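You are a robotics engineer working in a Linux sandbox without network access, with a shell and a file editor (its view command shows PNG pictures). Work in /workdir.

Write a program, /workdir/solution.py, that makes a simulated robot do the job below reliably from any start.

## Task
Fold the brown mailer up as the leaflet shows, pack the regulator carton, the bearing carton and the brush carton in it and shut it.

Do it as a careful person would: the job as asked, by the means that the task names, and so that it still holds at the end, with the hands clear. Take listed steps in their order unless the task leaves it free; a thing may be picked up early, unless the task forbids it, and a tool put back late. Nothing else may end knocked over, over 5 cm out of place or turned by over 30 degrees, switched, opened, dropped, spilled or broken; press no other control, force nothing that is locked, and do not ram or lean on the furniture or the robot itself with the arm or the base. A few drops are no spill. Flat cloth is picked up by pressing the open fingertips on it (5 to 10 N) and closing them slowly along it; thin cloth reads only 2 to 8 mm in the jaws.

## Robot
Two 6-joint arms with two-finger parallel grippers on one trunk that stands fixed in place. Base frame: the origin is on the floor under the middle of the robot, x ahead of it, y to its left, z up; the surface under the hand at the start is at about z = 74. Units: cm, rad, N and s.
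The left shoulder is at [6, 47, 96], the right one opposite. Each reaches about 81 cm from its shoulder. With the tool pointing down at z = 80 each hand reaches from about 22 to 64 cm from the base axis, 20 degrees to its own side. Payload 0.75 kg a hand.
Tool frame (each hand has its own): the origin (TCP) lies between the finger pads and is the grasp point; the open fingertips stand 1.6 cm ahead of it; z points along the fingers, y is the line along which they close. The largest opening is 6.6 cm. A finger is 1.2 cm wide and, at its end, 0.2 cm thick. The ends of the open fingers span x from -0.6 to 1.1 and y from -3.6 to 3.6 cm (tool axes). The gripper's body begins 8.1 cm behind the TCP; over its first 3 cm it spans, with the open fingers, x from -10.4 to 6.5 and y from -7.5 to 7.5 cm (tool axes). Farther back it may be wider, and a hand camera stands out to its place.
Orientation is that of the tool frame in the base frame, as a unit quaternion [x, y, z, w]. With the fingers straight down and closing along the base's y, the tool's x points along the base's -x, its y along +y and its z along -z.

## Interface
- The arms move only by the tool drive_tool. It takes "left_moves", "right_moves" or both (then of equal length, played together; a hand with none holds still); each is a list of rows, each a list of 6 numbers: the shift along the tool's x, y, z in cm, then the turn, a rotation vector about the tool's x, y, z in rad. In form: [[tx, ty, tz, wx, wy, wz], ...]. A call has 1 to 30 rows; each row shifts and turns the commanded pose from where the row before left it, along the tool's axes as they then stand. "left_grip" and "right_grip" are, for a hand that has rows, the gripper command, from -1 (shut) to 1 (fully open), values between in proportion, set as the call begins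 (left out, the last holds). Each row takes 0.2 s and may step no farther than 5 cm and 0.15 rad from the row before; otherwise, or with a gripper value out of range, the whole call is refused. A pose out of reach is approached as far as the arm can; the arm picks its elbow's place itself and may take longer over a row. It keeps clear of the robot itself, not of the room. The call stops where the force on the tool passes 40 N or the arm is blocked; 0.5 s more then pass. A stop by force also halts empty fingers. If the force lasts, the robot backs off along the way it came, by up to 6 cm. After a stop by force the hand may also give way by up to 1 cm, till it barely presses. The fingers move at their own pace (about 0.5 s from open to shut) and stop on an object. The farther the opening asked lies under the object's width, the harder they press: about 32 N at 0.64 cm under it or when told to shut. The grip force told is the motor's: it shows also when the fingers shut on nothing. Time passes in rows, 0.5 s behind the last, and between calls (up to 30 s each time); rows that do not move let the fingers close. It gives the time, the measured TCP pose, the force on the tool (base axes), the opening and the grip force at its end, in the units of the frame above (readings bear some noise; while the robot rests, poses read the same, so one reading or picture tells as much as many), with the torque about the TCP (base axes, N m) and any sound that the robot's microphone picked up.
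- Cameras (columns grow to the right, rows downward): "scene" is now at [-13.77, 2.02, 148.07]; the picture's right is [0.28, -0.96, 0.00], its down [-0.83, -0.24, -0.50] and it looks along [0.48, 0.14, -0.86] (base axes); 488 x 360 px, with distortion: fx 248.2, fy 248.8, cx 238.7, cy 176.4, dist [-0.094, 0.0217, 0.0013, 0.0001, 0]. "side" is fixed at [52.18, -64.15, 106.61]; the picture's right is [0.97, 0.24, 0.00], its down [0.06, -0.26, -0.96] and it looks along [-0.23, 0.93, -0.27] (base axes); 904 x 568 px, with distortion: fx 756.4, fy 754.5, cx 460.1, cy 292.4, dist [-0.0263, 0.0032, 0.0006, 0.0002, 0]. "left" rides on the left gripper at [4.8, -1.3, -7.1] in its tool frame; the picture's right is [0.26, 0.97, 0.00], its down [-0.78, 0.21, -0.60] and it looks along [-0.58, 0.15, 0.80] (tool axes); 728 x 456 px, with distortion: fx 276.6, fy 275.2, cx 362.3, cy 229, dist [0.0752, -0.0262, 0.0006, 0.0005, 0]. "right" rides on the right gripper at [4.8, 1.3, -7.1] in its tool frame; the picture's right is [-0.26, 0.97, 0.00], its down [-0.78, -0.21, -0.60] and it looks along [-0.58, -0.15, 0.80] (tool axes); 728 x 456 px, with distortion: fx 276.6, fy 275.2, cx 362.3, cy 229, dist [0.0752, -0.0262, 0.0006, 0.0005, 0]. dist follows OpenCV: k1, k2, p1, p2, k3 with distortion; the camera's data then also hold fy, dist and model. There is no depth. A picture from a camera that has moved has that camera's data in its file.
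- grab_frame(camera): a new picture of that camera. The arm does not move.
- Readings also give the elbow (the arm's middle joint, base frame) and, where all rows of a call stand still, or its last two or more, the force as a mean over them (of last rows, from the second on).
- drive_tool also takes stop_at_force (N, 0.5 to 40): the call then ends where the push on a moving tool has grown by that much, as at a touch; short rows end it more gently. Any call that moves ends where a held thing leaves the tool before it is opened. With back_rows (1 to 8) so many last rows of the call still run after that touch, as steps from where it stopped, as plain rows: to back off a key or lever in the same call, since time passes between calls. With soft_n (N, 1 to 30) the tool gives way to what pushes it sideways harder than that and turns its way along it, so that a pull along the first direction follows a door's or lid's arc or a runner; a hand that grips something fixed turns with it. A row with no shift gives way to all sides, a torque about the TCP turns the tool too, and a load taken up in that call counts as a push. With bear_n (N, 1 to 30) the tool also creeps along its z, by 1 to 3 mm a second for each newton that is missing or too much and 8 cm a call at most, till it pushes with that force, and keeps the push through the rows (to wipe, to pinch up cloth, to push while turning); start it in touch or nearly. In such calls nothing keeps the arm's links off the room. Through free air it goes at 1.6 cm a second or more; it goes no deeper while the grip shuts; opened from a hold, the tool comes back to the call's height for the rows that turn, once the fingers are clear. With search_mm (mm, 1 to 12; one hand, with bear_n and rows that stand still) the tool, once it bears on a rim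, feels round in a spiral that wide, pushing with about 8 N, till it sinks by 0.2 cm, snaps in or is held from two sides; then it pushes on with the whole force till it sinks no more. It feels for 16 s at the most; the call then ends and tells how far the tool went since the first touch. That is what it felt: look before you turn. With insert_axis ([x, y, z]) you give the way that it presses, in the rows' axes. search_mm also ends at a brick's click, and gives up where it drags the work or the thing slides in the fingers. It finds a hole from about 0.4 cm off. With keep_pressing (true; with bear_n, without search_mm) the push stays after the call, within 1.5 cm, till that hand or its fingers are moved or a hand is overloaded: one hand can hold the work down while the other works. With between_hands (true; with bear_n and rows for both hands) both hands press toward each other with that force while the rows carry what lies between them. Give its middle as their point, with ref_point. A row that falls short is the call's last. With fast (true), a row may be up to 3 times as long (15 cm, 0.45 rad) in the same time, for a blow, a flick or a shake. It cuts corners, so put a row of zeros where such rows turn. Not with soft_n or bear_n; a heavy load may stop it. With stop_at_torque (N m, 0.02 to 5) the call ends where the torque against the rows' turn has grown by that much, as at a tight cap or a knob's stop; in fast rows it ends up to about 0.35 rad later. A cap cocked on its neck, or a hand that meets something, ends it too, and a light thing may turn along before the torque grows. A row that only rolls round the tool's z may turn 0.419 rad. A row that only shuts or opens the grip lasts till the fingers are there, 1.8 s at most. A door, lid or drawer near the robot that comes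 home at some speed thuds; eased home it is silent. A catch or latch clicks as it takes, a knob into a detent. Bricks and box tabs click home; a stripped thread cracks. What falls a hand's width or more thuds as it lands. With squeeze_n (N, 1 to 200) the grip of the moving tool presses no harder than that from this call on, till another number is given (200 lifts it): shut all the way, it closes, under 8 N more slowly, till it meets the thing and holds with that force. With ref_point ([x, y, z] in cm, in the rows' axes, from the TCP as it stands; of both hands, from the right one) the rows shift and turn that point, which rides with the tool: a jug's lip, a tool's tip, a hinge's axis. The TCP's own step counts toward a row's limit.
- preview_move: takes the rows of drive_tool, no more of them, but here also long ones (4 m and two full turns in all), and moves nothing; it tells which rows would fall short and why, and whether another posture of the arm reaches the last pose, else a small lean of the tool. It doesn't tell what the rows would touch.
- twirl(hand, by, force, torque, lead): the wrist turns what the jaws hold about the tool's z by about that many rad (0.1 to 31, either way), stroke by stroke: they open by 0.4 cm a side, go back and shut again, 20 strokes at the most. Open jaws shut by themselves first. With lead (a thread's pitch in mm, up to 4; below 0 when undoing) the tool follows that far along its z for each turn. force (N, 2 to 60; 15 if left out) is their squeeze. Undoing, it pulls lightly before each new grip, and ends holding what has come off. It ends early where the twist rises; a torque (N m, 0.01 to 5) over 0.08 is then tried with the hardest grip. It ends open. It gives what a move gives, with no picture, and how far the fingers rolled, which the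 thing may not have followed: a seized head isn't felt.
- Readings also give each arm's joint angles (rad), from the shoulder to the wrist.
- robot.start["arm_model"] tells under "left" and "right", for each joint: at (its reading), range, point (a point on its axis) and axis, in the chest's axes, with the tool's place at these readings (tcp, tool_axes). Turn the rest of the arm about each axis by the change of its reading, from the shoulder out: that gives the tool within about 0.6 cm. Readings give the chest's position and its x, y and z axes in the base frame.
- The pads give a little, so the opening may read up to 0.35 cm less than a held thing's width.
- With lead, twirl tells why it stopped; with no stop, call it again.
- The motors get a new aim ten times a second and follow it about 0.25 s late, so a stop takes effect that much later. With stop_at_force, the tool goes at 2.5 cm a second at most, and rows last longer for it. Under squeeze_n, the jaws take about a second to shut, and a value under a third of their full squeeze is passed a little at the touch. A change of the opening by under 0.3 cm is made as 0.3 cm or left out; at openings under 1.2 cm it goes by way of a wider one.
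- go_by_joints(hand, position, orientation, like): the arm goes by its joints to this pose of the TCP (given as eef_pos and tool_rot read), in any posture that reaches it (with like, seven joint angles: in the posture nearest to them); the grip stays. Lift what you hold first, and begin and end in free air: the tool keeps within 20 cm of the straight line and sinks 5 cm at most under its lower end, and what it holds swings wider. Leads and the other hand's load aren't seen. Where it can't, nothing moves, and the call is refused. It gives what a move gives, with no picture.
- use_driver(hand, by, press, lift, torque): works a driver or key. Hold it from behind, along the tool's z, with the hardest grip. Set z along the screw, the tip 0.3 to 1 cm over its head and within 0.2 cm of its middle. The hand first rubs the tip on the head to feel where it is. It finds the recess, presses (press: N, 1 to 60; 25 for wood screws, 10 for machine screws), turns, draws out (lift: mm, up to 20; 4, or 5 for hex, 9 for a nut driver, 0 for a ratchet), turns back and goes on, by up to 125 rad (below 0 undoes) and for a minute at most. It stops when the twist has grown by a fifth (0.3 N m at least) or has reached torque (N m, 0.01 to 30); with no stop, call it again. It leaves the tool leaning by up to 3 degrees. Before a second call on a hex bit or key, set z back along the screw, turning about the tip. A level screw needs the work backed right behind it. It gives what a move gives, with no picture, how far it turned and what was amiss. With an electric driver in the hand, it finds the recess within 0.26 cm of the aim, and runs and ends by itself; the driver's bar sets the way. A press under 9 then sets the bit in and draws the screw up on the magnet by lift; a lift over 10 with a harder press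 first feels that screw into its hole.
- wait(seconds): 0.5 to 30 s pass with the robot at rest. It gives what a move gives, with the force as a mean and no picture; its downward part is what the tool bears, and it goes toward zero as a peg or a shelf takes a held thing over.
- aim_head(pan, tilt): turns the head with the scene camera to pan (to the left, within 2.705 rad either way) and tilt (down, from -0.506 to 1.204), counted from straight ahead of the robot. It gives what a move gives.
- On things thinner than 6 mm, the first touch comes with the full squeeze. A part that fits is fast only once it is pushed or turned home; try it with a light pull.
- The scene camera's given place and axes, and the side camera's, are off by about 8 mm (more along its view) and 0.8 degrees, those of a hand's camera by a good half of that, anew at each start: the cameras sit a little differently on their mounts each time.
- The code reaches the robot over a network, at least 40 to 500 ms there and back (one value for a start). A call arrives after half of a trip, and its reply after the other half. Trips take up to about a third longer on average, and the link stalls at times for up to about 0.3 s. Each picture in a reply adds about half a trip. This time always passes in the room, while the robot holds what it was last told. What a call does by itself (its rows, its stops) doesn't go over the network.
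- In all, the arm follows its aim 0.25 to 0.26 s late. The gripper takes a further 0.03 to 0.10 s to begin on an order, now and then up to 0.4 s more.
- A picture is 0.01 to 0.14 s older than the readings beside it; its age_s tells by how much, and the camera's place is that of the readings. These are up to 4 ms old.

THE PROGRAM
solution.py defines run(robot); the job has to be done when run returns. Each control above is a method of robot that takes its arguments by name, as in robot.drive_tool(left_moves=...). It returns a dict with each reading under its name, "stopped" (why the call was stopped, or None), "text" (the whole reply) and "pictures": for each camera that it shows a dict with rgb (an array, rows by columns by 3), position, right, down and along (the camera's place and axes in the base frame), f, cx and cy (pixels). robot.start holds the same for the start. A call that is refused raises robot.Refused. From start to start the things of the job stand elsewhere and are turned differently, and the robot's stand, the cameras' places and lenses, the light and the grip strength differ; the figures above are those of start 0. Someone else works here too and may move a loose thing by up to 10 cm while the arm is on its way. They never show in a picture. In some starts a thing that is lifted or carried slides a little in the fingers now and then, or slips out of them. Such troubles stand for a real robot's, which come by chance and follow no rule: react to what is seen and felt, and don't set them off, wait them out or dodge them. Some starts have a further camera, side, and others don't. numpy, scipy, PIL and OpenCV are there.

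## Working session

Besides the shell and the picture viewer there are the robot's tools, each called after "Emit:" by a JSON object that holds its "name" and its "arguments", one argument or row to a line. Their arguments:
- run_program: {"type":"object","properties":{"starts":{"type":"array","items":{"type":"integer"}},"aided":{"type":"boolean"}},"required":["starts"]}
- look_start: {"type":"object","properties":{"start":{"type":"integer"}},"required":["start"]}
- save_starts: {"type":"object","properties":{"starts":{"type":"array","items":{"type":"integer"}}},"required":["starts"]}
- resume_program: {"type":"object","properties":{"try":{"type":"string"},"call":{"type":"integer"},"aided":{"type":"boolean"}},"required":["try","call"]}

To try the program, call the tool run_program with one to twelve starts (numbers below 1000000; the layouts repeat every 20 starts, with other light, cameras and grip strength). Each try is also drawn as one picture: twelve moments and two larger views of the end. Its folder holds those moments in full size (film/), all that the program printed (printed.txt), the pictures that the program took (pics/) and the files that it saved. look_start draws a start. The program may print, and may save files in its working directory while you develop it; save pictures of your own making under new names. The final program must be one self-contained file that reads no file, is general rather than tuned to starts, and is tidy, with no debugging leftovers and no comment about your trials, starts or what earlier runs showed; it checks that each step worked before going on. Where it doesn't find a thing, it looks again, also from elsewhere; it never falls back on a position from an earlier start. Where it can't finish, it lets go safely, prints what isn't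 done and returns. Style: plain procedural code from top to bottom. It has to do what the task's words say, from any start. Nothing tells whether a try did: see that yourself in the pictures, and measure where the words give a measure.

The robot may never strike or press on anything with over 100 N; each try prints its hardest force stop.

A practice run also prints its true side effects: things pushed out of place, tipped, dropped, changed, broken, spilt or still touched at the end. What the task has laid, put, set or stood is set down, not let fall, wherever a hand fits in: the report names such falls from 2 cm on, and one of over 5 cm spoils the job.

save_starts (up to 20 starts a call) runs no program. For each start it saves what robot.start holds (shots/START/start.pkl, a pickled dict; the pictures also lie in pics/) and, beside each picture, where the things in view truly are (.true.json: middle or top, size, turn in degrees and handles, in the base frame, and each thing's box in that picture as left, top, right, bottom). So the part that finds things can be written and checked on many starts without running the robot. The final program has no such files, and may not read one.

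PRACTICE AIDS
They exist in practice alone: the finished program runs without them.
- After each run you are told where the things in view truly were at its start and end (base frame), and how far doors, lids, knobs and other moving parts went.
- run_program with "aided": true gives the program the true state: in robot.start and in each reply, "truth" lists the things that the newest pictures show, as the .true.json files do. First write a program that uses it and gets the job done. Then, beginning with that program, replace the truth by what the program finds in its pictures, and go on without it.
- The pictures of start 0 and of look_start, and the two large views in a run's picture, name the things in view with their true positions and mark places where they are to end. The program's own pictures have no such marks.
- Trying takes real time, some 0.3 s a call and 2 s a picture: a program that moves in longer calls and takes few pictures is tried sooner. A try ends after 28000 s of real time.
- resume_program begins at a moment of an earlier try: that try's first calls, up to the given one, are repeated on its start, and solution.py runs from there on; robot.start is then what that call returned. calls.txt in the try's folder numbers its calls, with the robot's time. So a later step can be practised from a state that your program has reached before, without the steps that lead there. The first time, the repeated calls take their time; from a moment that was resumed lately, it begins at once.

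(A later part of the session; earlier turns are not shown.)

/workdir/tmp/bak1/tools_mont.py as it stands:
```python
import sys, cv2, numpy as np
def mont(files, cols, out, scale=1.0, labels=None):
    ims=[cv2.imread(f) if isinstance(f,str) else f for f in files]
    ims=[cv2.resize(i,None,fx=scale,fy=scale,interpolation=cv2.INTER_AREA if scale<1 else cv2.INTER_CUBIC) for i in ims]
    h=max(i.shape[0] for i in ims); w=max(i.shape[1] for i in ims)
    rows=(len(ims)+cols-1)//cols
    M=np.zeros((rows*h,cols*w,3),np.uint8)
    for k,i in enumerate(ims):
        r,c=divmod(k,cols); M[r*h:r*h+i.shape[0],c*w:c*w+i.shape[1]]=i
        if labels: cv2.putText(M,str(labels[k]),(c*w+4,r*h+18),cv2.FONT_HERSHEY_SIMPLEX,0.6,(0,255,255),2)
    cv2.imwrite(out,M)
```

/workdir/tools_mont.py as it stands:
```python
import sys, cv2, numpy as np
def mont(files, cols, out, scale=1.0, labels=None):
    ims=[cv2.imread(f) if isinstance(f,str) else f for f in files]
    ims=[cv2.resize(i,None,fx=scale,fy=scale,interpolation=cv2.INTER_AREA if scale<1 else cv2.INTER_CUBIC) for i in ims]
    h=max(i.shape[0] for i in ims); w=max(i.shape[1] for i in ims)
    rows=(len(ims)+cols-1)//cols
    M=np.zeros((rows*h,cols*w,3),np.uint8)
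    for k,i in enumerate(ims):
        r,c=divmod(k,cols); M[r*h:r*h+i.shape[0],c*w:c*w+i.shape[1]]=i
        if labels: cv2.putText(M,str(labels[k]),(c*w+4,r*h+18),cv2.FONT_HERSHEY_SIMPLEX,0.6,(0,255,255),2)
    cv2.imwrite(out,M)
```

View /workdir/runs/085_start148/film.png

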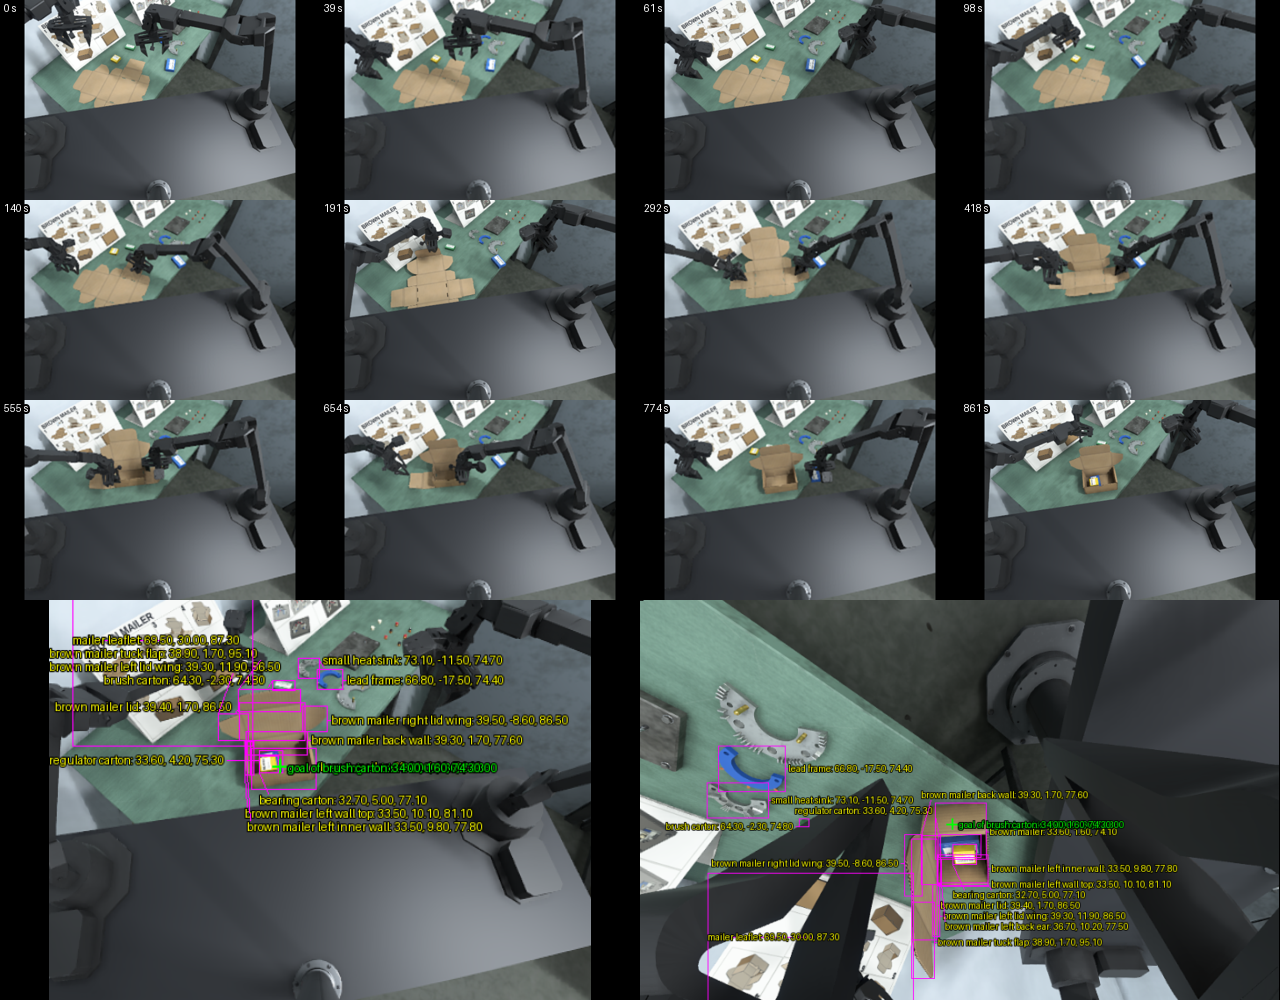

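```bash
cd /workdir; sed -n 760,1290p mailer.py
```

```text
def parked(h):
    return vec(30, -33 * SIDE[h], 96), SQUARE @ tool(h, 0, 5, 100)


def headroom(pose):
    """How far the gripper stays off the things on the bench and the robot's beam."""
    points = CORNERS @ pose[1].T + pose[0]
    off_beam = np.hypot(np.maximum(points[:, 0] - BEAM_X, 0), np.maximum(points[:, 2] - BEAM_Z, 0)) - 0.9
    return min((points[:, 2] - TABLE - value_at(points, S['heights'])).min(), off_beam.min())


def raised_panels(place=None, angles=None):
    """A search tree of the points of the mailer that stand off the bench."""
    place, angles = (S['place'], S['angles']) if place is None else (place, angles)
    rims = [rim_points(name, place, angles) for name in PANELS]
    points = np.vstack(rims + [(rim + rim.mean(0)) / 2 for rim in rims])
    return cKDTree(np.vstack([points[points[:, 2] > TABLE + 1], np.zeros(3)]))


def gap(h, pose, panels, load=0):
    """How far the gripper, the forearm and a load of that radius stay off the mailer."""
    q = joints_for(h, pose)
    if q is None:
        return -9
    elbow, wrist = links(h, q)[:2]
    centres = np.vstack([BALLS[:, :3] @ pose[1].T + pose[0], np.linspace(wrist, elbow, 9)[1:], pose[0] + UP * load / 2])
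    return (panels.query(centres)[0] - np.r_[BALLS[:, 3], [3.4] * 8, load]).min()


def routes(h, goal):
    """Lists of joint angles that lead to a pose: straight, over the top, and by ever wider detours."""
    def high(pose, z):
        return vec(*pose[0][:2], max(pose[0][2], z)), pose[1]

    start, first, last = aim(h)[:2], S['aim'][h], solve(h, goal)
    midway = shoulder(h) + unit((start[0] + goal[0] - 2 * shoulder(h)) * (1, 1, 0)) * 42 - 6 * UP, parked(h)[1]
    for stops in ([], [high(start, 88), high(goal, 88)], [midway], [high(start, 90), parked(h)]):
        if all(reaches(h, stop, 0.5) for stop in stops):
            yield [first, *[solve(h, stop) for stop in stops], last]
    for rise, aside, share, roll in product((0.05, 0.2, 0.35), (0.12, 0.25, 0.4), (0.2, 0.55), (0, 0.5, 1)):
        q = first + (last - first) * vec(*[share] * 5, roll) - (aside, rise, 0, 0, 0, 0)
        yield [first, q, last]


def travel(h, goal, jaws=None, load=0):
    """Go to a pose by the first route that is clear, or else by the clearest."""
    def risk_at(pose):
        off_mailer = gap(h, pose, panels, load)
        off_bench = min(headroom(pose), pose[0][2] - TABLE - value_at(pose[0][None], S['heights'])[0] - load / 3)
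        return max(0, 0.8 - min(off_mailer, off_bench)) ** 2 + 0.06 * max(0, 3 - off_mailer) ** 2

    panels, best = raised_panels(), (np.inf, [])
    for route in routes(h, goal):
        path = [pose for a, b in zip(route, route[1:]) for pose in swing(h, a, b, 0.09)]
        risk = sum(map(risk_at, path))
        if risk < 0.8 * best[0]:
            best = risk, path
        if risk < 0.1:
            break
    return move(h, best[1] + [goal[:2]], jaws, step=4.0, free=True)


def park(h):
    if np.linalg.norm(tip(h)[0] - parked(h)[0]) > 4:
        travel(h, parked(h), OPEN)


# ---------------------------------------------------------------- looking

# Places for the mailer: where the left hand reaches its flat tuck flap, where the lid can be raised by
# that flap, where both hands reach all round it, and where both reach into the tray.
HANDY, NEAR = vec(27, 10, -1.2), vec(30, 18, -np.pi / 2)
FOLDING, PACKING = vec(38.5, 7, -np.pi / 2), vec(33.2, 1.8, -np.pi / 2)


def sight(camera, loose=None, doubts=(), learn=False, skip=()):
    """Take a picture and find the mailer in it, close to where it is thought to be."""
    pic = shoot(camera)
    found = locate(pic, loose or {}, learn, skip)
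    return locate(pic, loose or {}, learn, skip) if reconsider(pic, doubts) else found


def search(loose=None, doubts=(), span=45, learn=False):
    """Find the mailer wherever it lies with the head's camera, turning the head if need be."""
    pan, tilt = S['robot'].start['head pan, tilt']
    for shift in (0, 0.4, -0.4):
        if shift:
            S['robot'].aim_head(pan=pan + shift, tilt=tilt)
        pic = shoot('scene')
        score, place = find_mailer(pic, span)
        if score > 0.25:
            S['place'] = place
            unsure(1, 0.06)
            reconsider(pic, doubts)
            locate(pic, loose or {}, learn, ())
            return pic
    raise Stuck('the mailer is not to be seen')


def watch_pose(h):
    return at(vec(SIDE[h] * 21, -2.5, 15), tool(h, 0, 28, 90))


def glance(h, loose=None, doubts=(), pose=None):
    """Measure the mailer with a hand's camera from beside it. If it is not there, search and look again."""
    for attempt in (1, 2, 3):
        goto(h, at(*pose) if pose else watch_pose(h), OPEN)
        unsure(0.6, 0.04)
        if sight(h, {name: spread * attempt for name, spread in (loose or {}).items()}, doubts, learn=True):
            break
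        before = S['place']
        pic = search(loose, doubts)
        if attempt == 1 and is_at(before):
            S['place'] = before
    else:
        if misfit(pic, lens(pic)[0], S['place'], S['angles']) > 0.15:
            raise Stuck('the mailer does not look as it should')
    S['place_for'][h] = S['place']


def is_at(place):
    return np.linalg.norm((S['place'] - place) * (1, 1, 15)) < 2


def inland(u, v, place):
    """How far a point of the mailer would lie inside the bench's edge."""
    return value_at((rz(place[2]) @ vec(u, v, 0) + place)[None], S['inland'])[0]


def survey():
    """Find the blank, calibrate both arms on it, chart the bench and choose where to work."""
    for h in sorted(SIDE, key=lambda h: tip(h)[0][1] * SIDE[h]):
        goto(h, parked(h), OPEN)
    pic = search(span=180, learn=True)
    x, y, _ = at(5 * V, np.eye(3))[0]
    for h, s in SIDE.items():
        centre = vec(np.clip(x, 33, 38), -s * np.clip(-s * y, -8, 22), TABLE)
        for u, v, distance, *attitude in ((8, 0, 21, 0, 5, 0), (2, 6, 22, 15, 42, 25), (2, -3, 24, -5, 57, 80),
                                          (13, 0, 18, 0, 12, 90), (9, -2, 15, -10, 8, 150)):
            R = SQUARE @ tool(h, *attitude)
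            pose = centre + SQUARE @ vec(s * u, v, 0) - distance * R[:, 2], R
            if reaches(h, pose):
                goto(h, pose)
                if not sight(h, learn=True):
                    search()
                    sight(h, learn=True)
        goto(h, parked(h))
    S['inland'] = chart_bench(pic)
    S['things'] = S['heights'] = chart_things(pic, S['inland'])
    for name, first, shift, u, v, margin in (('folding', FOLDING, (1.7, 1.2, 0), 14.8, 0, 6),
                                             ('packing', PACKING, (2.8, -0.2, 0), 3, -5, 5.5)):
        places = np.linspace(first, first + shift, 9)
        S[name] = next((place for place in places if inland(u, v, place) > margin), places[-1])


def spy(camera, kind, near=None, least=0.4):
    """A carton's place in a new picture, with the yaw closest to near's; None if it scores less than least."""
    score, spot = find_carton(shoot(camera), kind, near)
    if score < least:
        return None
    period = np.pi / 2 if CARTONS[kind][0] == CARTONS[kind][1] else np.pi
    return spot if near is None else spot + UP * period * round((near[2] - spot[2]) / period)


def seek(kind):
    """Find a carton anywhere on the bench: with the head's camera, else with the hands'.

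    To the head, a carton is a few blurred pixels. A faint match will do, since a hand looks again before it grips.
    """
    for h in SIDE:
        park(h)
    spot = spy('scene', kind, least=0)
    for yaw, h in product((-40, -75), ('right', 'left')):
        if spot is None:
            goto(h, (parked(h)[0] + vec(6, 8 * SIDE[h], 0), SQUARE @ tool(h, yaw, 50, 90)))
            spot = spy(h, kind)
            goto(h, parked(h))
    if spot is None:
        spot = spy('scene', kind, least=-0.3)
    if spot is None:
        raise Stuck(f'the {kind} carton is not to be seen')
    S['cartons'][kind] = spot


# ---------------------------------------------------------------- handling the cartons

SLOTS = {'regulator': (-2.7, 0.5, 0.3), 'bearing': (-3.4, -1.1, 2.3), 'brush': (3.6, -0.7, 0.3)}
SKEWS = {'regulator': (0,), 'bearing': (0, -10, 10), 'brush': (0, -12, 12, -22, 22)}
PACKING_V = -1.5  # where the fingers enter the tray, so that the gripper misses the lid
UNDERREACH = 0.45  # how far short of its aim a hand comes down in the tray


def paint(chart, points, value=1):
    cv2.fillConvexPoly(chart, cv2.convexHull((cell_of(points) * 4).round().astype(np.int32)), value, shift=2)


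def chart_cartons(but=None):
    S['heights'] = S['things'].copy()
    for kind, spot in S['cartons'].items():
        if kind != but:
            paint(S['heights'], cuboid(kind, spot), CARTONS[kind][2])


def footprints(kind, spots, ends=0.0, sides=0.0):
    """Points that cover a carton at each of these places, with a margin at its ends and its sides."""
    half = vec(*CARTONS[kind][:2]) / 2 + (ends, sides)
    u, v = (vec(*product(np.linspace(-1, 1, 11), np.linspace(-1, 1, 9))) * half).T
    c, s = np.cos(spots[:, 2:]), np.sin(spots[:, 2:])
    return np.stack([spots[:, :1] + c * u - s * v, spots[:, 1:2] + s * u + c * v], -1)


def on_bench(kind, spots):
    return (value_at(spots, S['inland']) > 2.8) & (value_at(footprints(kind, spots), S['inland']).min(1) > -1)


def free_spots(kind, banned):
    """All places where a carton and the fingers beside it have room."""
    chart_cartons(but=kind)
    taken = ((S['heights'] > 0.5) | (banned > 0) | (S['inland'] < 0)).astype(np.uint8)
    free = cv2.dilate(taken, disc(int(2 * CARTONS[kind][1]) | 1)) == 0
    spots = vec(*[(x, y, yaw) for x, y, _ in GRID[::2, ::2][free[::2, ::2]] if x < 72
                  for yaw in np.radians(np.arange(-180, 180, 22.5))]).reshape(-1, 3)
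    spots = spots[on_bench(kind, spots) & (value_at(footprints(kind, spots, 1.1, 1.1), banned).max(1) < 0.5)]
    return spots[value_at(footprints(kind, spots, 1.2, 2), S['heights']).max(1) < 0.5]


def astride(yaw, lean, mount, tilt=0):
    """Fingers on either side of a carton, the hand leaning along it."""
    along = rz(yaw)[:, 0]
    return turn(along, tilt) @ pointing(UP * cos(lean) + along * sin(lean), along * mount)


def over(pose):
    return lifted(pose, 3, 5)


def workable(h, pose, panels, spare=1.3):
    return all(reaches(h, p, spare) and headroom(p) > 0.9 and gap(h, p, panels) > 0.8 for p in (pose, over(pose)))


def grasp_pose(job, spot):
    """The hand's pose with the carton at this place."""
    p = vec(*spot[:2], job['height']) + job['along'] * rz(spot[2])[:, 0]
    return p, astride(spot[2], job['lean'], job['mount'], job['tilt'])


def grasps(kind, spot):
    """The ways to take a carton, the most upright and square ones first."""
    chart_cartons(but=kind)
    panels, (length, breadth, _) = raised_panels(), CARTONS[kind]
    ways = product((0, 12, 22, 30, 38, 45), SKEWS[kind], (0, -8, 8), range(0, 360, 90 if length == breadth else 180),
                   (-1, 1), SIDE)
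    for lean, skew, tilt, yaw, mount, h in sorted(ways, key=lambda way: way[0] + 2 * abs(way[1]) + 4 * abs(way[2])):
        job = dict(hand=h, lean=lean, mount=mount, tilt=tilt, height=TABLE + 0.65 + 0.5 * sin(lean),
                   along=(SLOTS[kind][1] - PACKING_V) * mount - 0.7 * sin(lean))
        p, R = job['pose'] = grasp_pose(job, spot + UP * np.radians(yaw + skew))
        fingers = p + np.outer((-1, 1), R[:, 1]) * (breadth / 2 + 0.8)
        if workable(h, job['pose'], panels) and value_at(fingers, S['heights']).max() < 1.5:
            yield job


def plan_shift(kind, spot, banned):
    """A grasp and a place near by where the carton is out of the way and can be fetched again later."""
    spots, jobs, tried = free_spots(kind, banned), [], set()
    obstacles = raised_panels(), raised_panels(S['packing'], TRAY)
    for job in grasps(kind, spot):
        h, lean = job['hand'], job['lean']
        if (h, lean, job['mount']) in tried:
            continue
        tried.add((h, lean, job['mount']))
        to_arm = shoulder(h)[:2] - spots[:, :2]
        far = np.linalg.norm(to_arm, axis=1)
        facing = (to_arm[:, 0] * np.cos(spots[:, 2]) + to_arm[:, 1] * np.sin(spots[:, 2])) / far
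        cost = np.linalg.norm(spots[:, :2] - spot[:2], axis=1) + 0.7 * np.maximum(far - 54, 0) + 0.3 * lean - 2 * facing
        order = np.argsort(cost)
        for i in order[(far < 58.5 + 21 * sin(lean) * facing)[order]][:500]:
            if all(workable(h, grasp_pose(job, spots[i]), panels, 2) for panels in obstacles):
                jobs.append(dict(job, goal=spots[i], cost=cost[i]))
                break
    return min(jobs, key=lambda job: job['cost'], default=None)


def hook(kind, spot, yaw, lean, depth):
    """The shut fingers' sloping side, just over the edge of a carton that is to be drawn away from it along yaw."""
    R, size = astride(yaw, lean, -1), vec(*CARTONS[kind])
    edge = vec(*spot[:2], TABLE + size[2] + 0.3) - rz(yaw)[:, 0] / abs(2 * rz(yaw - spot[2])[:, 0] / size).max()
    return edge - R @ vec(0.6 + depth * sin(24), 0, -depth * cos(24)), R


def plan_rake(kind, spot):
    """A way to draw a carton 8 cm closer by its far edge. The job's pose is the one to look from."""
    chart_cartons(but=kind)
    panels = raised_panels()
    for heights, depth, lean, aside, h in product((S['heights'], S['things']), (1.3, 0.5, -0.5),
                                                  (20, 28, 35, 42, 48, 54), (0, 15, -15, 30, -30, 45, -45), SIDE):
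        yaw = np.arctan2(*(shoulder(h)[:2] - spot[:2])[::-1]) + np.radians(aside)
        lane = spot + np.outer((3, 5.5, 8), rz(yaw)[:, 0])
        poses = [(vec(*spot[:2], TABLE + 1.5), astride(yaw, lean, -1)),
                 hook(kind, spot, yaw, lean, depth), hook(kind, lane[-1], yaw, lean - 8, depth)]
        if (all(workable(h, pose, panels, 1.0) for pose in poses) and on_bench(kind, lane).all()
                and value_at(footprints(kind, lane, 0.5, 0.5), heights).max() < 0.5):
            return dict(hand=h, pose=poses[0], way=(yaw, lean, depth), end=poses[2], goal=lane[-1])
    return None


def approach(kind, plan):
    """Bring a hand over a carton and plan anew from its camera's view. None if there is no plan."""
    for attempt in range(6):
        spot = S['cartons'][kind]
        job = plan(spot)
        if job is None:
            return None
        h, higher = job['hand'], lifted(job['pose'], 3, 11)
        chart_cartons()
        park(OTHER[h])
        travel(h, over(job['pose']), OPEN)
        seen = spy(h, kind, spot)
        if seen is None and reaches(h, higher, 0.5):
            move(h, [higher], free=True)
            seen = spy(h, kind, spot)
            move(h, [over(job['pose'])], free=True)
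        if seen is None:
            seek(kind)
            continue
        S['cartons'][kind] = seen
        fresh = plan(seen)
        if (fresh and fresh['hand'] == h and np.linalg.norm(over(fresh['pose'])[0] - tip(h)[0]) < 2.5
                and abs(solve(h, over(fresh['pose'])) - S['aim'][h]).max() < 0.5):
            return fresh
        if np.linalg.norm((seen - spot) * (1, 1, 8)) < 0.5 + 0.4 * attempt:  # the first plan still holds
            p, R = swung(job['pose'], spot, UP, np.degrees(seen[2] - spot[2]))
            return dict(job, pose=(p + (seen - spot) * (1, 1, 0), R))
    raise Stuck(f'there is no steady view of the {kind} carton')


def holds(h, kind):
    return abs(width(h) - CARTONS[kind][1] + 0.1) < 0.55


def lower_onto(kind, job, jaws, leeway=0.6):
    """Lower the fingers to a job's pose, unless a last look shows that the carton lies elsewhere."""
    h, spot = job['hand'], S['cartons'][kind]
    descend(h, job['pose'], (3.5, 2.0), jaws)
    seen = spy(h, kind, spot)
    if seen is not None and np.linalg.norm((seen - spot) * (1, 1, 3)) > 1.4:
        S['cartons'][kind] = seen
        return False
    descend(h, job['pose'], (0.9, 0))
    return tip(h)[0][2] < job['pose'][0][2] + leeway


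def pick(kind, job):
    """Grip a carton and lift it a little; let go and back off if that fails."""
    h, pose = job['hand'], job['pose']
    if lower_onto(kind, job, min(OPEN, CARTONS[kind][1] + 2.2)):
        move(h, [tip(h)] * 6, SHUT, squeeze_n=25)
        job['height'] = tip(h)[0][2]
        if holds(h, kind) and move(h, [lifted(pose, 4.6)], step=1.2, free=True) and holds(h, kind):
            S['carrier'] = h
            return True
    move(h, [tip(h)] * 3 + [over(pose)], OPEN, free=True, squeeze_n=200)
    return False


def put(kind, h, pose, way, dip=0):
    """Carry a carton along a way, set it down at a pose, and tell whether it was in the fingers till then.

    A carton that hangs lower at one end by dip is pressed level between loosened fingers.
    """
    arrived = travel(h, way[0], load=CARTONS[kind][0] / 2) and move(h, way, step=2.5, free=True)
    if holds(h, kind):
        if not arrived:
            raise Stuck(f'the way with the {kind} carton is blocked')
        top = way[-1][0][2] - pose[0][2]
        descend(h, pose, [top - 1.2] + [z + dip for z in (3.5, 1.5, 0.6, -0.15) if z + dip < top - 2])
        if dip > 0.3:
            move(h, [aim(h)] * 2, SHUT, squeeze_n=7)
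            for force in (6, 10):
                if tip(h)[0][2] > pose[0][2] + 0.1:
                    move(h, [(*pose[:2], -force * UP)], step=0.4)
    done = holds(h, kind)
    if done:
        move(h, [aim(h)[:2]] * 3 + [lifted(pose, 2)], CARTONS[kind][1] + 0.6, step=1)
    S['carrier'] = None
    move(h, [way[-1]], CARTONS[kind][1] + 0.6, free=True, squeeze_n=200)
    return done


def rake(kind):
    job = approach(kind, lambda spot: plan_rake(kind, spot))
    if job is None:
        raise Stuck(f'the {kind} carton is out of reach')
    h, job['pose'] = job['hand'], hook(kind, S['cartons'][kind], *job['way'])
    if lower_onto(kind, job, SHUT, 1.5):
        move(h, [(*lifted(job['pose'], -0.3), -5 * UP)] * 2, step=0.4)
        move(h, [(*lifted(job['end'], tip(h)[0][2] - job['pose'][0][2]), -5 * UP)], step=0.8)
        S['cartons'][kind] = job['goal']
    lift_off(h, 3)
    move(h, [lifted(aim(h), 1, 5)], OPEN, free=True)
    seen = spy(h, kind, S['cartons'][kind])
    if seen is not None:
        S['cartons'][kind] = seen


def shift_carton(kind, banned):
    """Try to move a carton out of a zone; False if no hand has a way to."""
    job = approach(kind, lambda spot: plan_shift(kind, spot, banned))
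    if job and pick(kind, job):
        pose = grasp_pose(job, job['goal'])
        if put(kind, job['hand'], pose, [lifted(pose, 4.6)]):
            S['cartons'][kind] = job['goal']
        else:
            seek(kind)
    return job is not None


def swept_zone():
    """Where the blank will pass on its way to the folding place, and where the hands will work there."""
    def paint_strip(place, us, vs):
        paint(zone, vec(*product(us, vs, (0,))) @ rz(place[2]).T + place)

    zone, start = np.zeros(GRID.shape[:2], np.uint8), S['place']
    if not tuck_in_reach():
        paint_strip(start, (20, 27), (-5, 3))
        start = HANDY
    stops = S['place'], start, vec(*NEAR[:2], start[2]), NEAR, S['folding']
    for a, b in zip(stops, stops[1:]):
        for place, name in product(np.linspace(a, b, 16), PANELS):
            if a is not NEAR or name not in LID_PANELS:
                paint(zone, rim_points(name, place, {'tuck': 80}))
    paint_strip(S['folding'], (-25.5, 25.5), (-6.5, 6.5))
    paint_strip(S['folding'], (-16.5, 16.5), (-15, 10.5))
    return zone


def clear_bench():
    """Move the cartons that lie where the blank has to go."""
    for kind, size in CARTONS.items():
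        seek(kind)
        distance = np.linalg.norm(GRID[..., :2] - S['cartons'][kind][:2] - (0.8, 0), axis=-1)
        S['things'][(distance < np.hypot(*size[:2]) / 2 + 1.8) & (S['things'] < 3)] = 0
    search()
    zone = swept_zone()
    banned = zone.copy()
    for name in PANELS:
        paint(banned, rim_points(name, S['place'], {}))
    for _ in range(9):
        todo = [kind for kind, spot in S['cartons'].items()
                if value_at(footprints(kind, spot[None], 0.7, 0.7), zone).max() > 0.5]
        if not todo:
            chart_cartons()
            for h in SIDE:
                park(h)
            return
        todo.sort(key=lambda kind: min(np.linalg.norm((S['cartons'][kind] - shoulder(h))[:2]) for h in SIDE))
        if not any(shift_carton(kind, banned) for kind in todo):
            rake(todo[0])
    raise Stuck('the cartons lie in the way of the mailer')


def seen_in_tray(h, kind):
    """How many square centimetres of a carton's colour a hand's camera sees in the tray."""
    pic = shoot(h)
    points = vec(*product(np.arange(-7.5, 7.5, 0.25), np.arange(-5, 5, 0.25), (SLOTS[kind][2] + CARTONS[kind][2],)))
    return sample(pic[kind], lens(pic)[0](points @ rz(S['place'][2]).T + vec(*S['place'][:2], TABLE))).sum() / 16


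def check_tray(h):
    """Measure the tray with a hand, and with the other one as well if it has moved."""
    before = S['place_for'][h]
    glance(h, {'lid': 5})
    if np.linalg.norm((S['place'] - before) * (1, 1, 10)) > 0.6:
        park(h)
        travel(OTHER[h], watch_pose(OTHER[h]), OPEN)
        glance(OTHER[h], {'lid': 5})


def pack(kind):
    """Fetch a carton and set it in its slot. Whatever its lean at the grasp, the hand comes in nearly upright."""
    u, v, z = SLOTS[kind]
    R = turn(V, -7 * np.sign(u)) @ leaning(U, 0, -V)
    for _ in range(7):
        job = approach(kind, lambda spot: next(grasps(kind, spot), None))
        if job is None:
            rake(kind)
        elif pick(kind, job):
            h, lean = job['hand'], job['lean']
            S['place'], u = S['place_for'][h], SLOTS[kind][0] - SIDE[h] * UNDERREACH
            low = job['height'] - TABLE - 0.6 * (1 - cos(lean)) + 0.15
            dip = (CARTONS[kind][0] / 2 + (v - PACKING_V) * job['mount']) * sin(lean) - 1.3 * (1 - cos(lean))
            way = [at(p + (low + dip) * UP, R) for p in (vec(SIDE[h] * 19, -3, 4), vec(SIDE[h] * 16, -3, 8.3),
                                                         vec(SIDE[h] * 3, PACKING_V, 8.3), vec(u, PACKING_V, 7.6))]
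            done = put(kind, h, at(vec(u, PACKING_V, z + low), R), way, dip)
            done = seen_in_tray(h, kind) > 2 or done
            move(h, way[::-1], free=True)
            check_tray(h)
            if done:
                del S['cartons'][kind]
                return
            seek(kind)
    raise Stuck(f'the {kind} carton does not stay in the fingers')


# ---------------------------------------------------------------- getting under the flat panels

# For the panels that are pried up: a point of the free edge, the way out from the hinge, the length,
# and where the gripper's bulky side points, and its lean that way.
EDGES = {'tuck': (vec(-2, 29.72, 0), V, 6.21, U, 0), 'front': (vec(-3, -12.55, 0), -V, 6.9, -U, 0),
         'left_inner': (vec(-23.18, -1.2, 0), -U, 6.78, V, 0), 'right_inner': (vec(23.18, -1.2, 0), U, 6.78, V, -12)}
SPARE = 0.25  # how far off a panel's edge a finger comes down
PRIED = 9  # the angle from which a finger gets under a panel


def straddle(h, panel, spare):
    """Stand one open finger on the bench, spare off a panel's edge, and tip the other one onto the panel.

    The moment on the wrist tells which of them bears. Tells whether they stand on different levels.
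    """
    edge, out, _, mount, aside = EDGES[panel]
    R, axis = leaning(out, 4.2, mount, aside), np.cross(out, UP)
    p = edge + spare * out + across(R, out) * OPEN / 2
    descend(h, at(p, R), (3, 1.9, 1.1) if local_tip(h)[2] > 3 else (1.3, 1.1), OPEN)
    move(h, [at(p + 0.2 * UP, R, -4 * UP)], step=0.45)
    press(h, -19 * UP)
    stance = local_pose(h)
    for a in np.arange(0.55, 3.4, 0.55):
        move(h, [at(*swung(stance, stance[0] - across(R, out) * OPEN / 2, axis, a), -19 * UP)])
        if S['reading'][h + '_moment'] @ rz(S['place'][2]) @ axis < -0.33:
            return True
```

```bash
cd /workdir; cat tmp/mc.py; grep -n "out of reach" tmp/mc.txt | cut -c1-220; grep -n "^def " mailer.py | sed -n '/1[2-9][0-9][0-9]:\|2[0-9][0-9][0-9]:/p' | tr '\n' ' '; nproc
```

```text
"""Monte Carlo of the carton planning: python tmp/mc.py seeds..."""
import sys, glob, pickle, traceback, time, numpy as np, cv2, re
sys.path.insert(0, '/workdir')
import mailer as M
from mailer import S, SIDE, vec, rz, Rotation, CARTONS
from multiprocessing import Pool
cv2.setNumThreads(1)
C = {}
def move(h, path, jaws=None, step=3.0, free=False, **o):
    plan = M.plan_rows(h, M.fill_in(h, path, step)); fn = sys._getframe(1).f_code.co_name
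    if jaws is not None: C['w'][h] = jaws or (CARTONS[C['kind']][1] - 0.1 if fn == 'pick' else C['w'][h] if fn == 'put' else 0)
    S['aim'][h], S['lead'][h], S['command'][h], S['push'][h] = plan[-1]; q = S['aim'][h] - S['offset'][h]; p, R = M.tcp_at(h, q)
    S['reading'] = {**S['reading'], h + '_eef_pos': p, h + '_tool_rot': Rotation.from_matrix(R).as_quat(), h + '_joint angles': np.insert(q, 2, 0), h + '_grip_width': C['w'][h]}
    if fn == 'travel':
        panels = M.raised_panels(); C['gap'] = min(C['gap'], min(M.gap(h, p, panels) for p in path)); C['head'] = min(C['head'], min(M.headroom(p) for p in path))
    return True
def find_carton(pic, kind, near):
    cam = pic; t = C['true'][kind]
    if near is not None and np.linalg.norm((near - t)[:2]) > 8: return -1, None
    return 1, t + C['bias'][cam] + C['rng'].normal(size=3) * ((0.3, 0.3, 0.06) if cam == 'scene' else (0.1, 0.1, 0.015))
lower_onto, pick, put, rake = M.lower_onto, M.pick, M.put, M.rake
def displace(kind):
    rng = C['rng']; H = S['things'].copy()
    for k, t in C['true'].items():
        if k != kind and k in S['cartons']: M.paint(H, M.cuboid(k, t), 2)
    for name in M.PANELS: M.paint(H, M.rim_points(name, S['place'], S['angles']), 2)
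    for _ in range(50):
        a, r = rng.uniform(0, 6.28), rng.uniform(6, 10); new = C['true'][kind] + (r * np.cos(a), r * np.sin(a), 0)
        lane = np.linspace(C['true'][kind], new, 6)[1:]; F = M.footprints(kind, lane, 0.8, 0.8)
        if M.value_at(F, H).max() < 0.5 and M.value_at(F, S['inland']).min() > 1: C['true'][kind] = new; C['log'].append(f'moved {kind} to {new.round(1)}'); return
def lower(kind, job, *a):
    C['n'] += 1
    if C['n'] == C['when']: displace(kind)
    ok = lower_onto(kind, job, *a); C['hit'] = ok and np.linalg.norm((S['cartons'][kind] - C['true'][kind])[:2]) < 2
    return C['hit']
def pick_(kind, job): C['kind'] = kind; C['log'].append(f"{kind[:3]}:{job['hand'][0]}{job['lean']}"); return pick(kind, job)
def put_(kind, h, pose, way, dip=0):
    job = sys._getframe(1).f_locals['job']
    if 'goal' in job: C['true'][kind] = job['goal'] + C['rng'].normal(size=3) * (0.3, 0.3, 0.03)
    return put(kind, h, pose, way, dip)
def rake_(kind):
    C['log'].append('rake ' + kind); plan = M.plan_rake; last = []
    M.plan_rake = lambda k, s: (last.append(plan(k, s)), last[-1])[1]; off = M.lift_off
    def lift(h, z):
        if C['hit']: C['true'][kind] = S['cartons'][kind] + C['rng'].normal(size=3) * (0.3, 0.3, 0.03)
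        off(h, z)
    M.lift_off = lift
    try: rake(kind)
    finally: M.plan_rake, M.lift_off = plan, off
M.move, M.find_carton, M.shoot, M.lower_onto, M.pick, M.put, M.rake = move, find_carton, lambda c: c, lower, pick_, put_, rake_
M.search = lambda *a, **k: None; M.seen_in_tray = lambda *a: 9; M.sight = lambda *a, **k: True
def one(args):
    run, seed = args; rng = np.random.default_rng([seed, int(run.split('start')[1])]); t0 = time.time()
    s, d = pickle.load(open(run + '/mk_01.pkl', 'rb')); S.clear(); S.update(s)
    C.update(rng=rng, w={h: 6.6 for h in SIDE}, gap=9, head=9, n=0, when=rng.integers(1, 7), log=[], bias={c: rng.normal(size=3) * (0.3, 0.3, 0.01) for c in ('left', 'right', 'scene')},
             true={k: vec(*d['T'][k + ' carton']['centre'][:2], np.radians(d['T'][k + ' carton']['yaw'])) for k in CARTONS})
    stage = 'clear'; err = ''
    try:
        M.clear_bench(); C['log'].append('|')
        S['place'] = S['packing'] + rng.normal(size=3) * (0.4, 0.4, 0.02); S['angles'] = {**dict.fromkeys(M.PANELS, 0), **M.TRAY, 'back': 88, 'lid': 3, 'tuck': 15}
        for h in SIDE: S['place_for'][h] = S['place']; S['aim'][h] = M.solve(h, M.watch_pose(h)); S['command'][h] = M.tcp_at(h, S['aim'][h] - S['offset'][h]); move(h, [M.watch_pose(h)])
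        for stage in CARTONS: M.pack(stage)
    except Exception as e: err = f"FAILED {stage} {[(f.name, f.lineno) for f in traceback.extract_tb(e.__traceback__) if f.filename.endswith('mailer.py')]} {e!r} {({k: v.round(1).tolist() for k, v in C['true'].items()})}"
    return f"{run[5:]} {seed} gap {C['gap']:.1f} head {C['head']:.1f} {time.time() - t0:.0f}s {' '.join(C['log'])} {err}"
if __name__ == '__main__':
    by = {}
    for f in sorted(glob.glob('runs/0[78]*/mk_01.pkl')): by[int(re.search(r'start(\d+)', f)[1]) % 20] = f[:-10]
    only = [a for a in sys.argv[1:] if ':' in a]
    jobs = [(by[int(a.split(':')[0])], int(a.split(':')[1])) for a in only] or [(r, int(s)) for s in sys.argv[1:] for r in by.values()]
    print(sorted(by))
    with Pool(2) as p:
        for line in p.imap_unordered(one, jobs): print(line, flush=True)
6:070_start6 1 gap 3.2 head 6.0 3s reg:r0 bru:l22 bea:r22 | reg:r0 bea:r22 moved bearing to [60.6 -0.9 -1.6] rake bearing FAILED bearing [('pack', 1246), ('rake', 1153)] Stuck('the bearing carton is out of reach') {'regu
18:084_start139 1 gap 2.9 head 9.0 0s | rake regulator moved regulator to [69.8 -9.7 -0.9] rake regulator FAILED regulator [('pack', 1246), ('rake', 1153)] Stuck('the regulator carton is out of reach') {'regulator': [69.
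41:084_start125 3 gap 1.8 head 5.6 3s reg:r0 bea:l0 | reg:r0 bea:l0 bru:l38 moved brush to [68.   6.1  0. ] rake brush FAILED brush [('pack', 1246), ('rake', 1153)] Stuck('the brush carton is out of reach') {'regulator':
84:084_start127 5 gap 1.8 head 5.8 2s reg:r0 bea:l30 | reg:r0 bea:l30 moved bearing to [48.1 -1.8  2. ] rake bearing FAILED bearing [('pack', 1246), ('rake', 1153)] Stuck('the bearing carton is out of reach') {'regulator
105:084_start131 6 gap 2.9 head 5.1 2s reg:r0 bru:l12 | reg:r0 bea:r30 moved bearing to [66.8 -1.5  0.6] rake bearing FAILED bearing [('pack', 1246), ('rake', 1153)] Stuck('the bearing carton is out of reach') {'regulato
120:071_start18 7 gap 0.9 head 6.3 3s reg:r0 bea:l22 bru:l12 | reg:r0 bea:l30 moved bearing to [49.2 -4.2  2.3] rake bearing FAILED bearing [('pack', 1246), ('rake', 1153)] Stuck('the bearing carton is out of reach') {'r
129:070_start3 8 gap 2.3 head 5.1 1s reg:r0 | reg:r0 bea:r30 bru:l38 moved brush to [72.6 15.9 -1.1] rake brush FAILED brush [('pack', 1246), ('rake', 1153)] Stuck('the brush carton is out of reach') {'regulator': [50.1,
140:073_start22 8 gap 2.5 head 5.6 3s reg:r0 bea:l38 | reg:r0 bea:l30 bru:r38 moved brush to [64.3  5.5 -1.9] rake brush FAILED brush [('pack', 1246), ('rake', 1153)] Stuck('the brush carton is out of reach') {'regulator
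141:084_start131 8 gap 3.3 head 5.1 2s reg:r0 bru:l12 | reg:r0 bea:r30 moved bearing to [62.4  3.5  0.6] rake bearing FAILED bearing [('pack', 1246), ('rake', 1153)] Stuck('the bearing carton is out of reach') {'regulato
150:070_start6 9 gap 1.7 head 6.5 3s reg:r0 bru:l22 moved brush to [58.8  0.8 -1.7] bea:r22 | reg:r0 bea:r22 rake brush FAILED brush [('pack', 1246), ('rake', 1153)] Stuck('the brush carton is out of reach') {'regulator'
168:084_start128 10 gap 2.3 head 5.2 2s reg:r0 bea:l12 | reg:r0 bea:l12 rake brush moved brush to [60.6 -0.4 -2.1] rake brush FAILED brush [('pack', 1246), ('rake', 1153)] Stuck('the brush carton is out of reach') {'regu
169:070_start6 10 gap 1.7 head 6.4 3s reg:r0 bru:l22 bea:r22 | reg:r0 bea:r22 bru:l30 moved brush to [65.9  6.9  2.4] rake brush FAILED brush [('pack', 1246), ('rake', 1153)] Stuck('the brush carton is out of reach') {'r
1222:def seen_in_tray(h, kind): 1229:def check_tray(h): 1239:def pack(kind): 1275:def straddle(h, panel, spare): 1295:def rock(h, panel, spare): 1317:def by_inner_wall(h, v, a, r): 1324:def bend_overhang(h): 1339:def pry(h, panel): 1354:def scoop(h, panel, hinge, R, depth): 1376:def hold_down(h, u, v, R, force=32): 1382:def steady(h): 1398:def haul(h, grip, stops, lift): 1409:def drag(goal, arrived): 1429:def tuck_in_reach(): 1433:def by_tuck(a, u, lean, length=TUCK_V - WALL_V, r=3.1): 1439:def take_flat_tuck(): 1458:def fetch_blank(): 1476:def place_blank(): 1504:def room_all_round(): 1510:def hold_flat(h, u): 1517:def pry_panels(): 1534:def on_wall(side, a, r, u, off): 1539:def into_wall(side, a): 1543:def crease(h, side, goal): 1556:def overfold_back(goal): 1580:def fold_back(): 1590:def reach_front(R): 1595:def raise_front(): 1614:def overfold_front(goal): 1629:def fold_front(): 1645:def push_ear(h,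 side): 1673:def fold_ears(h, walls): 1687:def hold_front(h): 1704:def leave_front(h): 1708:def fold_left_ears(): 1712:def fold_right_ears(): 1721:def raise_side(h): 1740:def right_back(h): 1767:def iron(h): 1783:def roll_side(h): 1813:def fold_side(h): 1828:def fold_right_side(): 1832:def fold_left_side(): 1839:def place_tray(): 1862:def on_lid(panel, p, R, force=(0, 0, 0), **angles): 1868:def on_tuck(h, tuck, lid=0, u=4.5, force=(0, 0, 0)): 1872:def beside_lid(h): 1876:def take_tuck(h): 1888:def leave_tuck(h): 1893:def straighten_tuck(): 1903:def crease_tuck(): 1915:def fold_wing(h): 1940:def fold_wings(): 1949:def dip_lid(dips): 1959:def hold_rim(): 1969:def fork(lean): 1973:def outside(panel, v, lid, tuck=0, off=MID_CARD): 1979:def tuck_in(): 2001:def on_top(lid, lean=0, jaws=OPEN, force=0): 2006:def press_lid(): 2015:def tucked(): 2020:def shut_lid(): 2043:def begin(robot): 2061:def let_go(): 2094:def run(robot): 2
```

```bash
cd /workdir; ls old; grep -n -A42 "^def plan_rake" old/mailer_074.py | head -60; grep -n -A22 "^def rake" old/mailer_074.py; sed -n 1396,1428p mailer.py
```

```text
dry.py
first.py
geo.py
job.py
kin.py
lg.py
mailer_069.py
mailer_071.py
mailer_073.py
mailer_074.py
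mailer_084.py
mailer_085.py
mot.py
pack.py
redry.py
steps.py
trial.py
vis.py
1040:def plan_rake(kind, spot):
1041-    """A way to draw a carton 8 cm closer with a fingertip on its top."""
1042-    chart_cartons(but=kind)
1043-    panels = raised_panels()
1044-    for heights, beyond, lean, aside, h in product((S['heights'], S['things']), (0.9, 0.2), (20, 28, 35, 42, 48),
1045-                                                   (0, 15, -15, 30, -30, 45, -45), SIDE):
1046-        yaw = np.arctan2(*(shoulder(h)[:2] - spot[:2])[::-1]) + np.radians(aside)
1047-        pose = vec(*spot[:2], TABLE + CARTONS[kind][2] + 0.3) - beyond * rz(yaw)[:, 0], astride(yaw, lean, -1)
1048-        end = pose[0] + 8 * rz(yaw)[:, 0], astride(yaw, lean - 8, -1)
1049-        lane = spot + np.outer((3, 5.5, 8), rz(yaw)[:, 0])
1050-        if (workable(h, pose, panels, 1.0) and workable(h, end, panels, 1.0) and on_bench(kind, lane).all()
1051-                and value_at(footprints(kind, lane, 0.5, 0.5), heights).max() < 0.5):
1052-            return dict(hand=h, pose=pose, end=end, goal=lane[-1])
1053-    return None
1054-
1055-
1056-def approach(kind, plan):
1057-    """Bring a hand over a carton and plan anew from its camera's view. None if there is no plan."""
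1058-    for _ in range(6):
1059-        spot = S['cartons'][kind]
1060-        job = plan(spot)
1061-        if job is None:
1062-            return None
1063-        h, higher = job['hand'], lifted(job['pose'], 3, 11)
1064-        chart_cartons()
1065-        park(OTHER[h])
1066-        travel(h, over(job['pose']), OPEN)
1067-        seen = spy(h, kind, spot)
1068-        if seen is None and reaches(h, higher, 0.5):
1069-            move(h, [higher], free=True)
1070-            seen = spy(h, kind, spot)
1071-            move(h, [over(job['pose'])], free=True)
1072-        if seen is None:
1073-            seek(kind)
1074-            continue
1075-        S['cartons'][kind] = seen
1076-        job = plan(seen)
1077-        if (job and job['hand'] == h and np.linalg.norm(over(job['pose'])[0] - tip(h)[0]) < 2.5
1078-                and np.linalg.norm(rotation_between(job['pose'][1], tip(h)[1])) < 0.5):
1079-            return job
1080-    raise Stuck(f'there is no steady view of the {kind} carton')
1081-
1082-
1136:def rake(kind):
1137-    job = approach(kind, lambda spot: plan_rake(kind, spot))
1138-    if job is None:
1139-        raise Stuck(f'the {kind} carton is out of reach')
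1140-    h = job['hand']
1141-    lower_onto(kind, job, SHUT)
1142-    if tip(h)[0][2] < job['pose'][0][2] + 1.2:
1143-        move(h, [(*lifted(job['pose'], -0.3), -6 * UP)] * 2, step=0.4)
1144-        press(h, -9 * UP)
1145-        level = tip(h)[0][2] - job['pose'][0][2]
1146-        if level > -0.9:
1147-            move(h, [(*lifted(job['end'], level), -7 * UP)], step=0.8)
1148-            S['cartons'][kind] = job['goal']
1149-    lift_off(h, 3)
1150-    move(h, [lifted(aim(h), 1, 5)], OPEN, free=True)
1151-    seen = spy(h, kind, S['cartons'][kind])
1152-    if seen is not None:
1153-        S['cartons'][kind] = seen
1154-
1155-
1156-def shift_carton(kind, banned):
1157-    """Try to move a carton out of a zone; False if no hand has a way to."""
1158-    job = approach(kind, lambda spot: plan_shift(kind, spot, banned))


def haul(h, grip, stops, lift):
    """Slide the mailer through these places by a part that the hand pinches."""
    path = []
    for goal in stops:
        for place in np.linspace(S['place'], goal, 2 + int(abs(goal - S['place'])[2] / 0.15))[1:]:
            S['place'] = place
            path.append(at(grip[0] + lift * UP, grip[1]))
    move(h, path + [at(*grip)] * 3, step=1.2)
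    unsure(1.5, 0.1)


def drag(goal, arrived):
    """Move the blank toward a place by its right inner wall, until arrived() says that it will do."""
    h = 'right'
    for _ in range(4):
        if arrived():
            return
        pry(h, 'right_inner')
        grip = by_inner_wall(h, -1.2, 42, 4.9)
        goto(h, at(*by_inner_wall(h, -1.2, 50, 11)), OPEN)
        move(h, [at(*by_inner_wall(h, -1.2, 42, 8.5))], free=True)
        move(h, [at(*grip)], step=1.2)
        if pinch(h, aim(h)):
            haul(h, grip, [goal], 0.3)
        move(h, [at(*by_inner_wall(h, -1.2, 35, 4.9))] * 2)
        move(h, [aim(h)] * 3 + [at(*by_inner_wall(h, -1.2, 42, 11))], 4, free=True)
        search({'right_inner': 8})
    if not arrived() and not is_at(goal):
        raise Stuck('the blank does not come to where the hands can fold it')
```

```bash
cd /workdir; head -5 runs/085_start156/calls.txt | cut -c1-250; for s in 140 141 143 145 147 151 154 156 159 148; do echo $s $(grep -c . runs/085_start$s/calls.txt) $(ls runs/085_start$s/pics | grep -c png) $(ls runs/085_start$s/pics | grep -c scene.png); done; cat pm.py; cat sm.sh
```

```text
1 4.7 s drive_tool
2 10.0 s drive_tool
3 10.2 s grab_frame
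4 15.1 s drive_tool
5 15.4 s grab_frame
140 551 72 10
141 531 71 10
143 626 76 11
145 494 68 10
147 551 71 10
151 502 68 10
154 499 70 10
156 761 79 14
159 496 69 10
148 421 60 8
import sys, glob
from tools_mont import mont
d=glob.glob(f'runs/{sys.argv[1]}*/pics')[0]; names=sys.argv[2].split(',')
fs=[glob.glob(f'{d}/{int(n):03d}_*.png')[0] for n in names]
mont(fs,int(sys.argv[3]),'tmp/a.png',float(sys.argv[4]),[f.split('/')[-1][:-4] for f in fs])
#!/bin/bash
for d in runs/$1*; do echo "== $d"; grep -nE 'MARK|FAILED|REJECTED|CHANGED|LOST|STOP|REFUSED|in tray' $d/log.txt | sed -E 's/(MARK [0-9]+) [^|]*\|/\1/' | awk '/MARK/{n=$2; if (n<18) {m=m" "n":"$4; next}} {print substr($0,1,230)} END{print "marks" m}'; done; date
```

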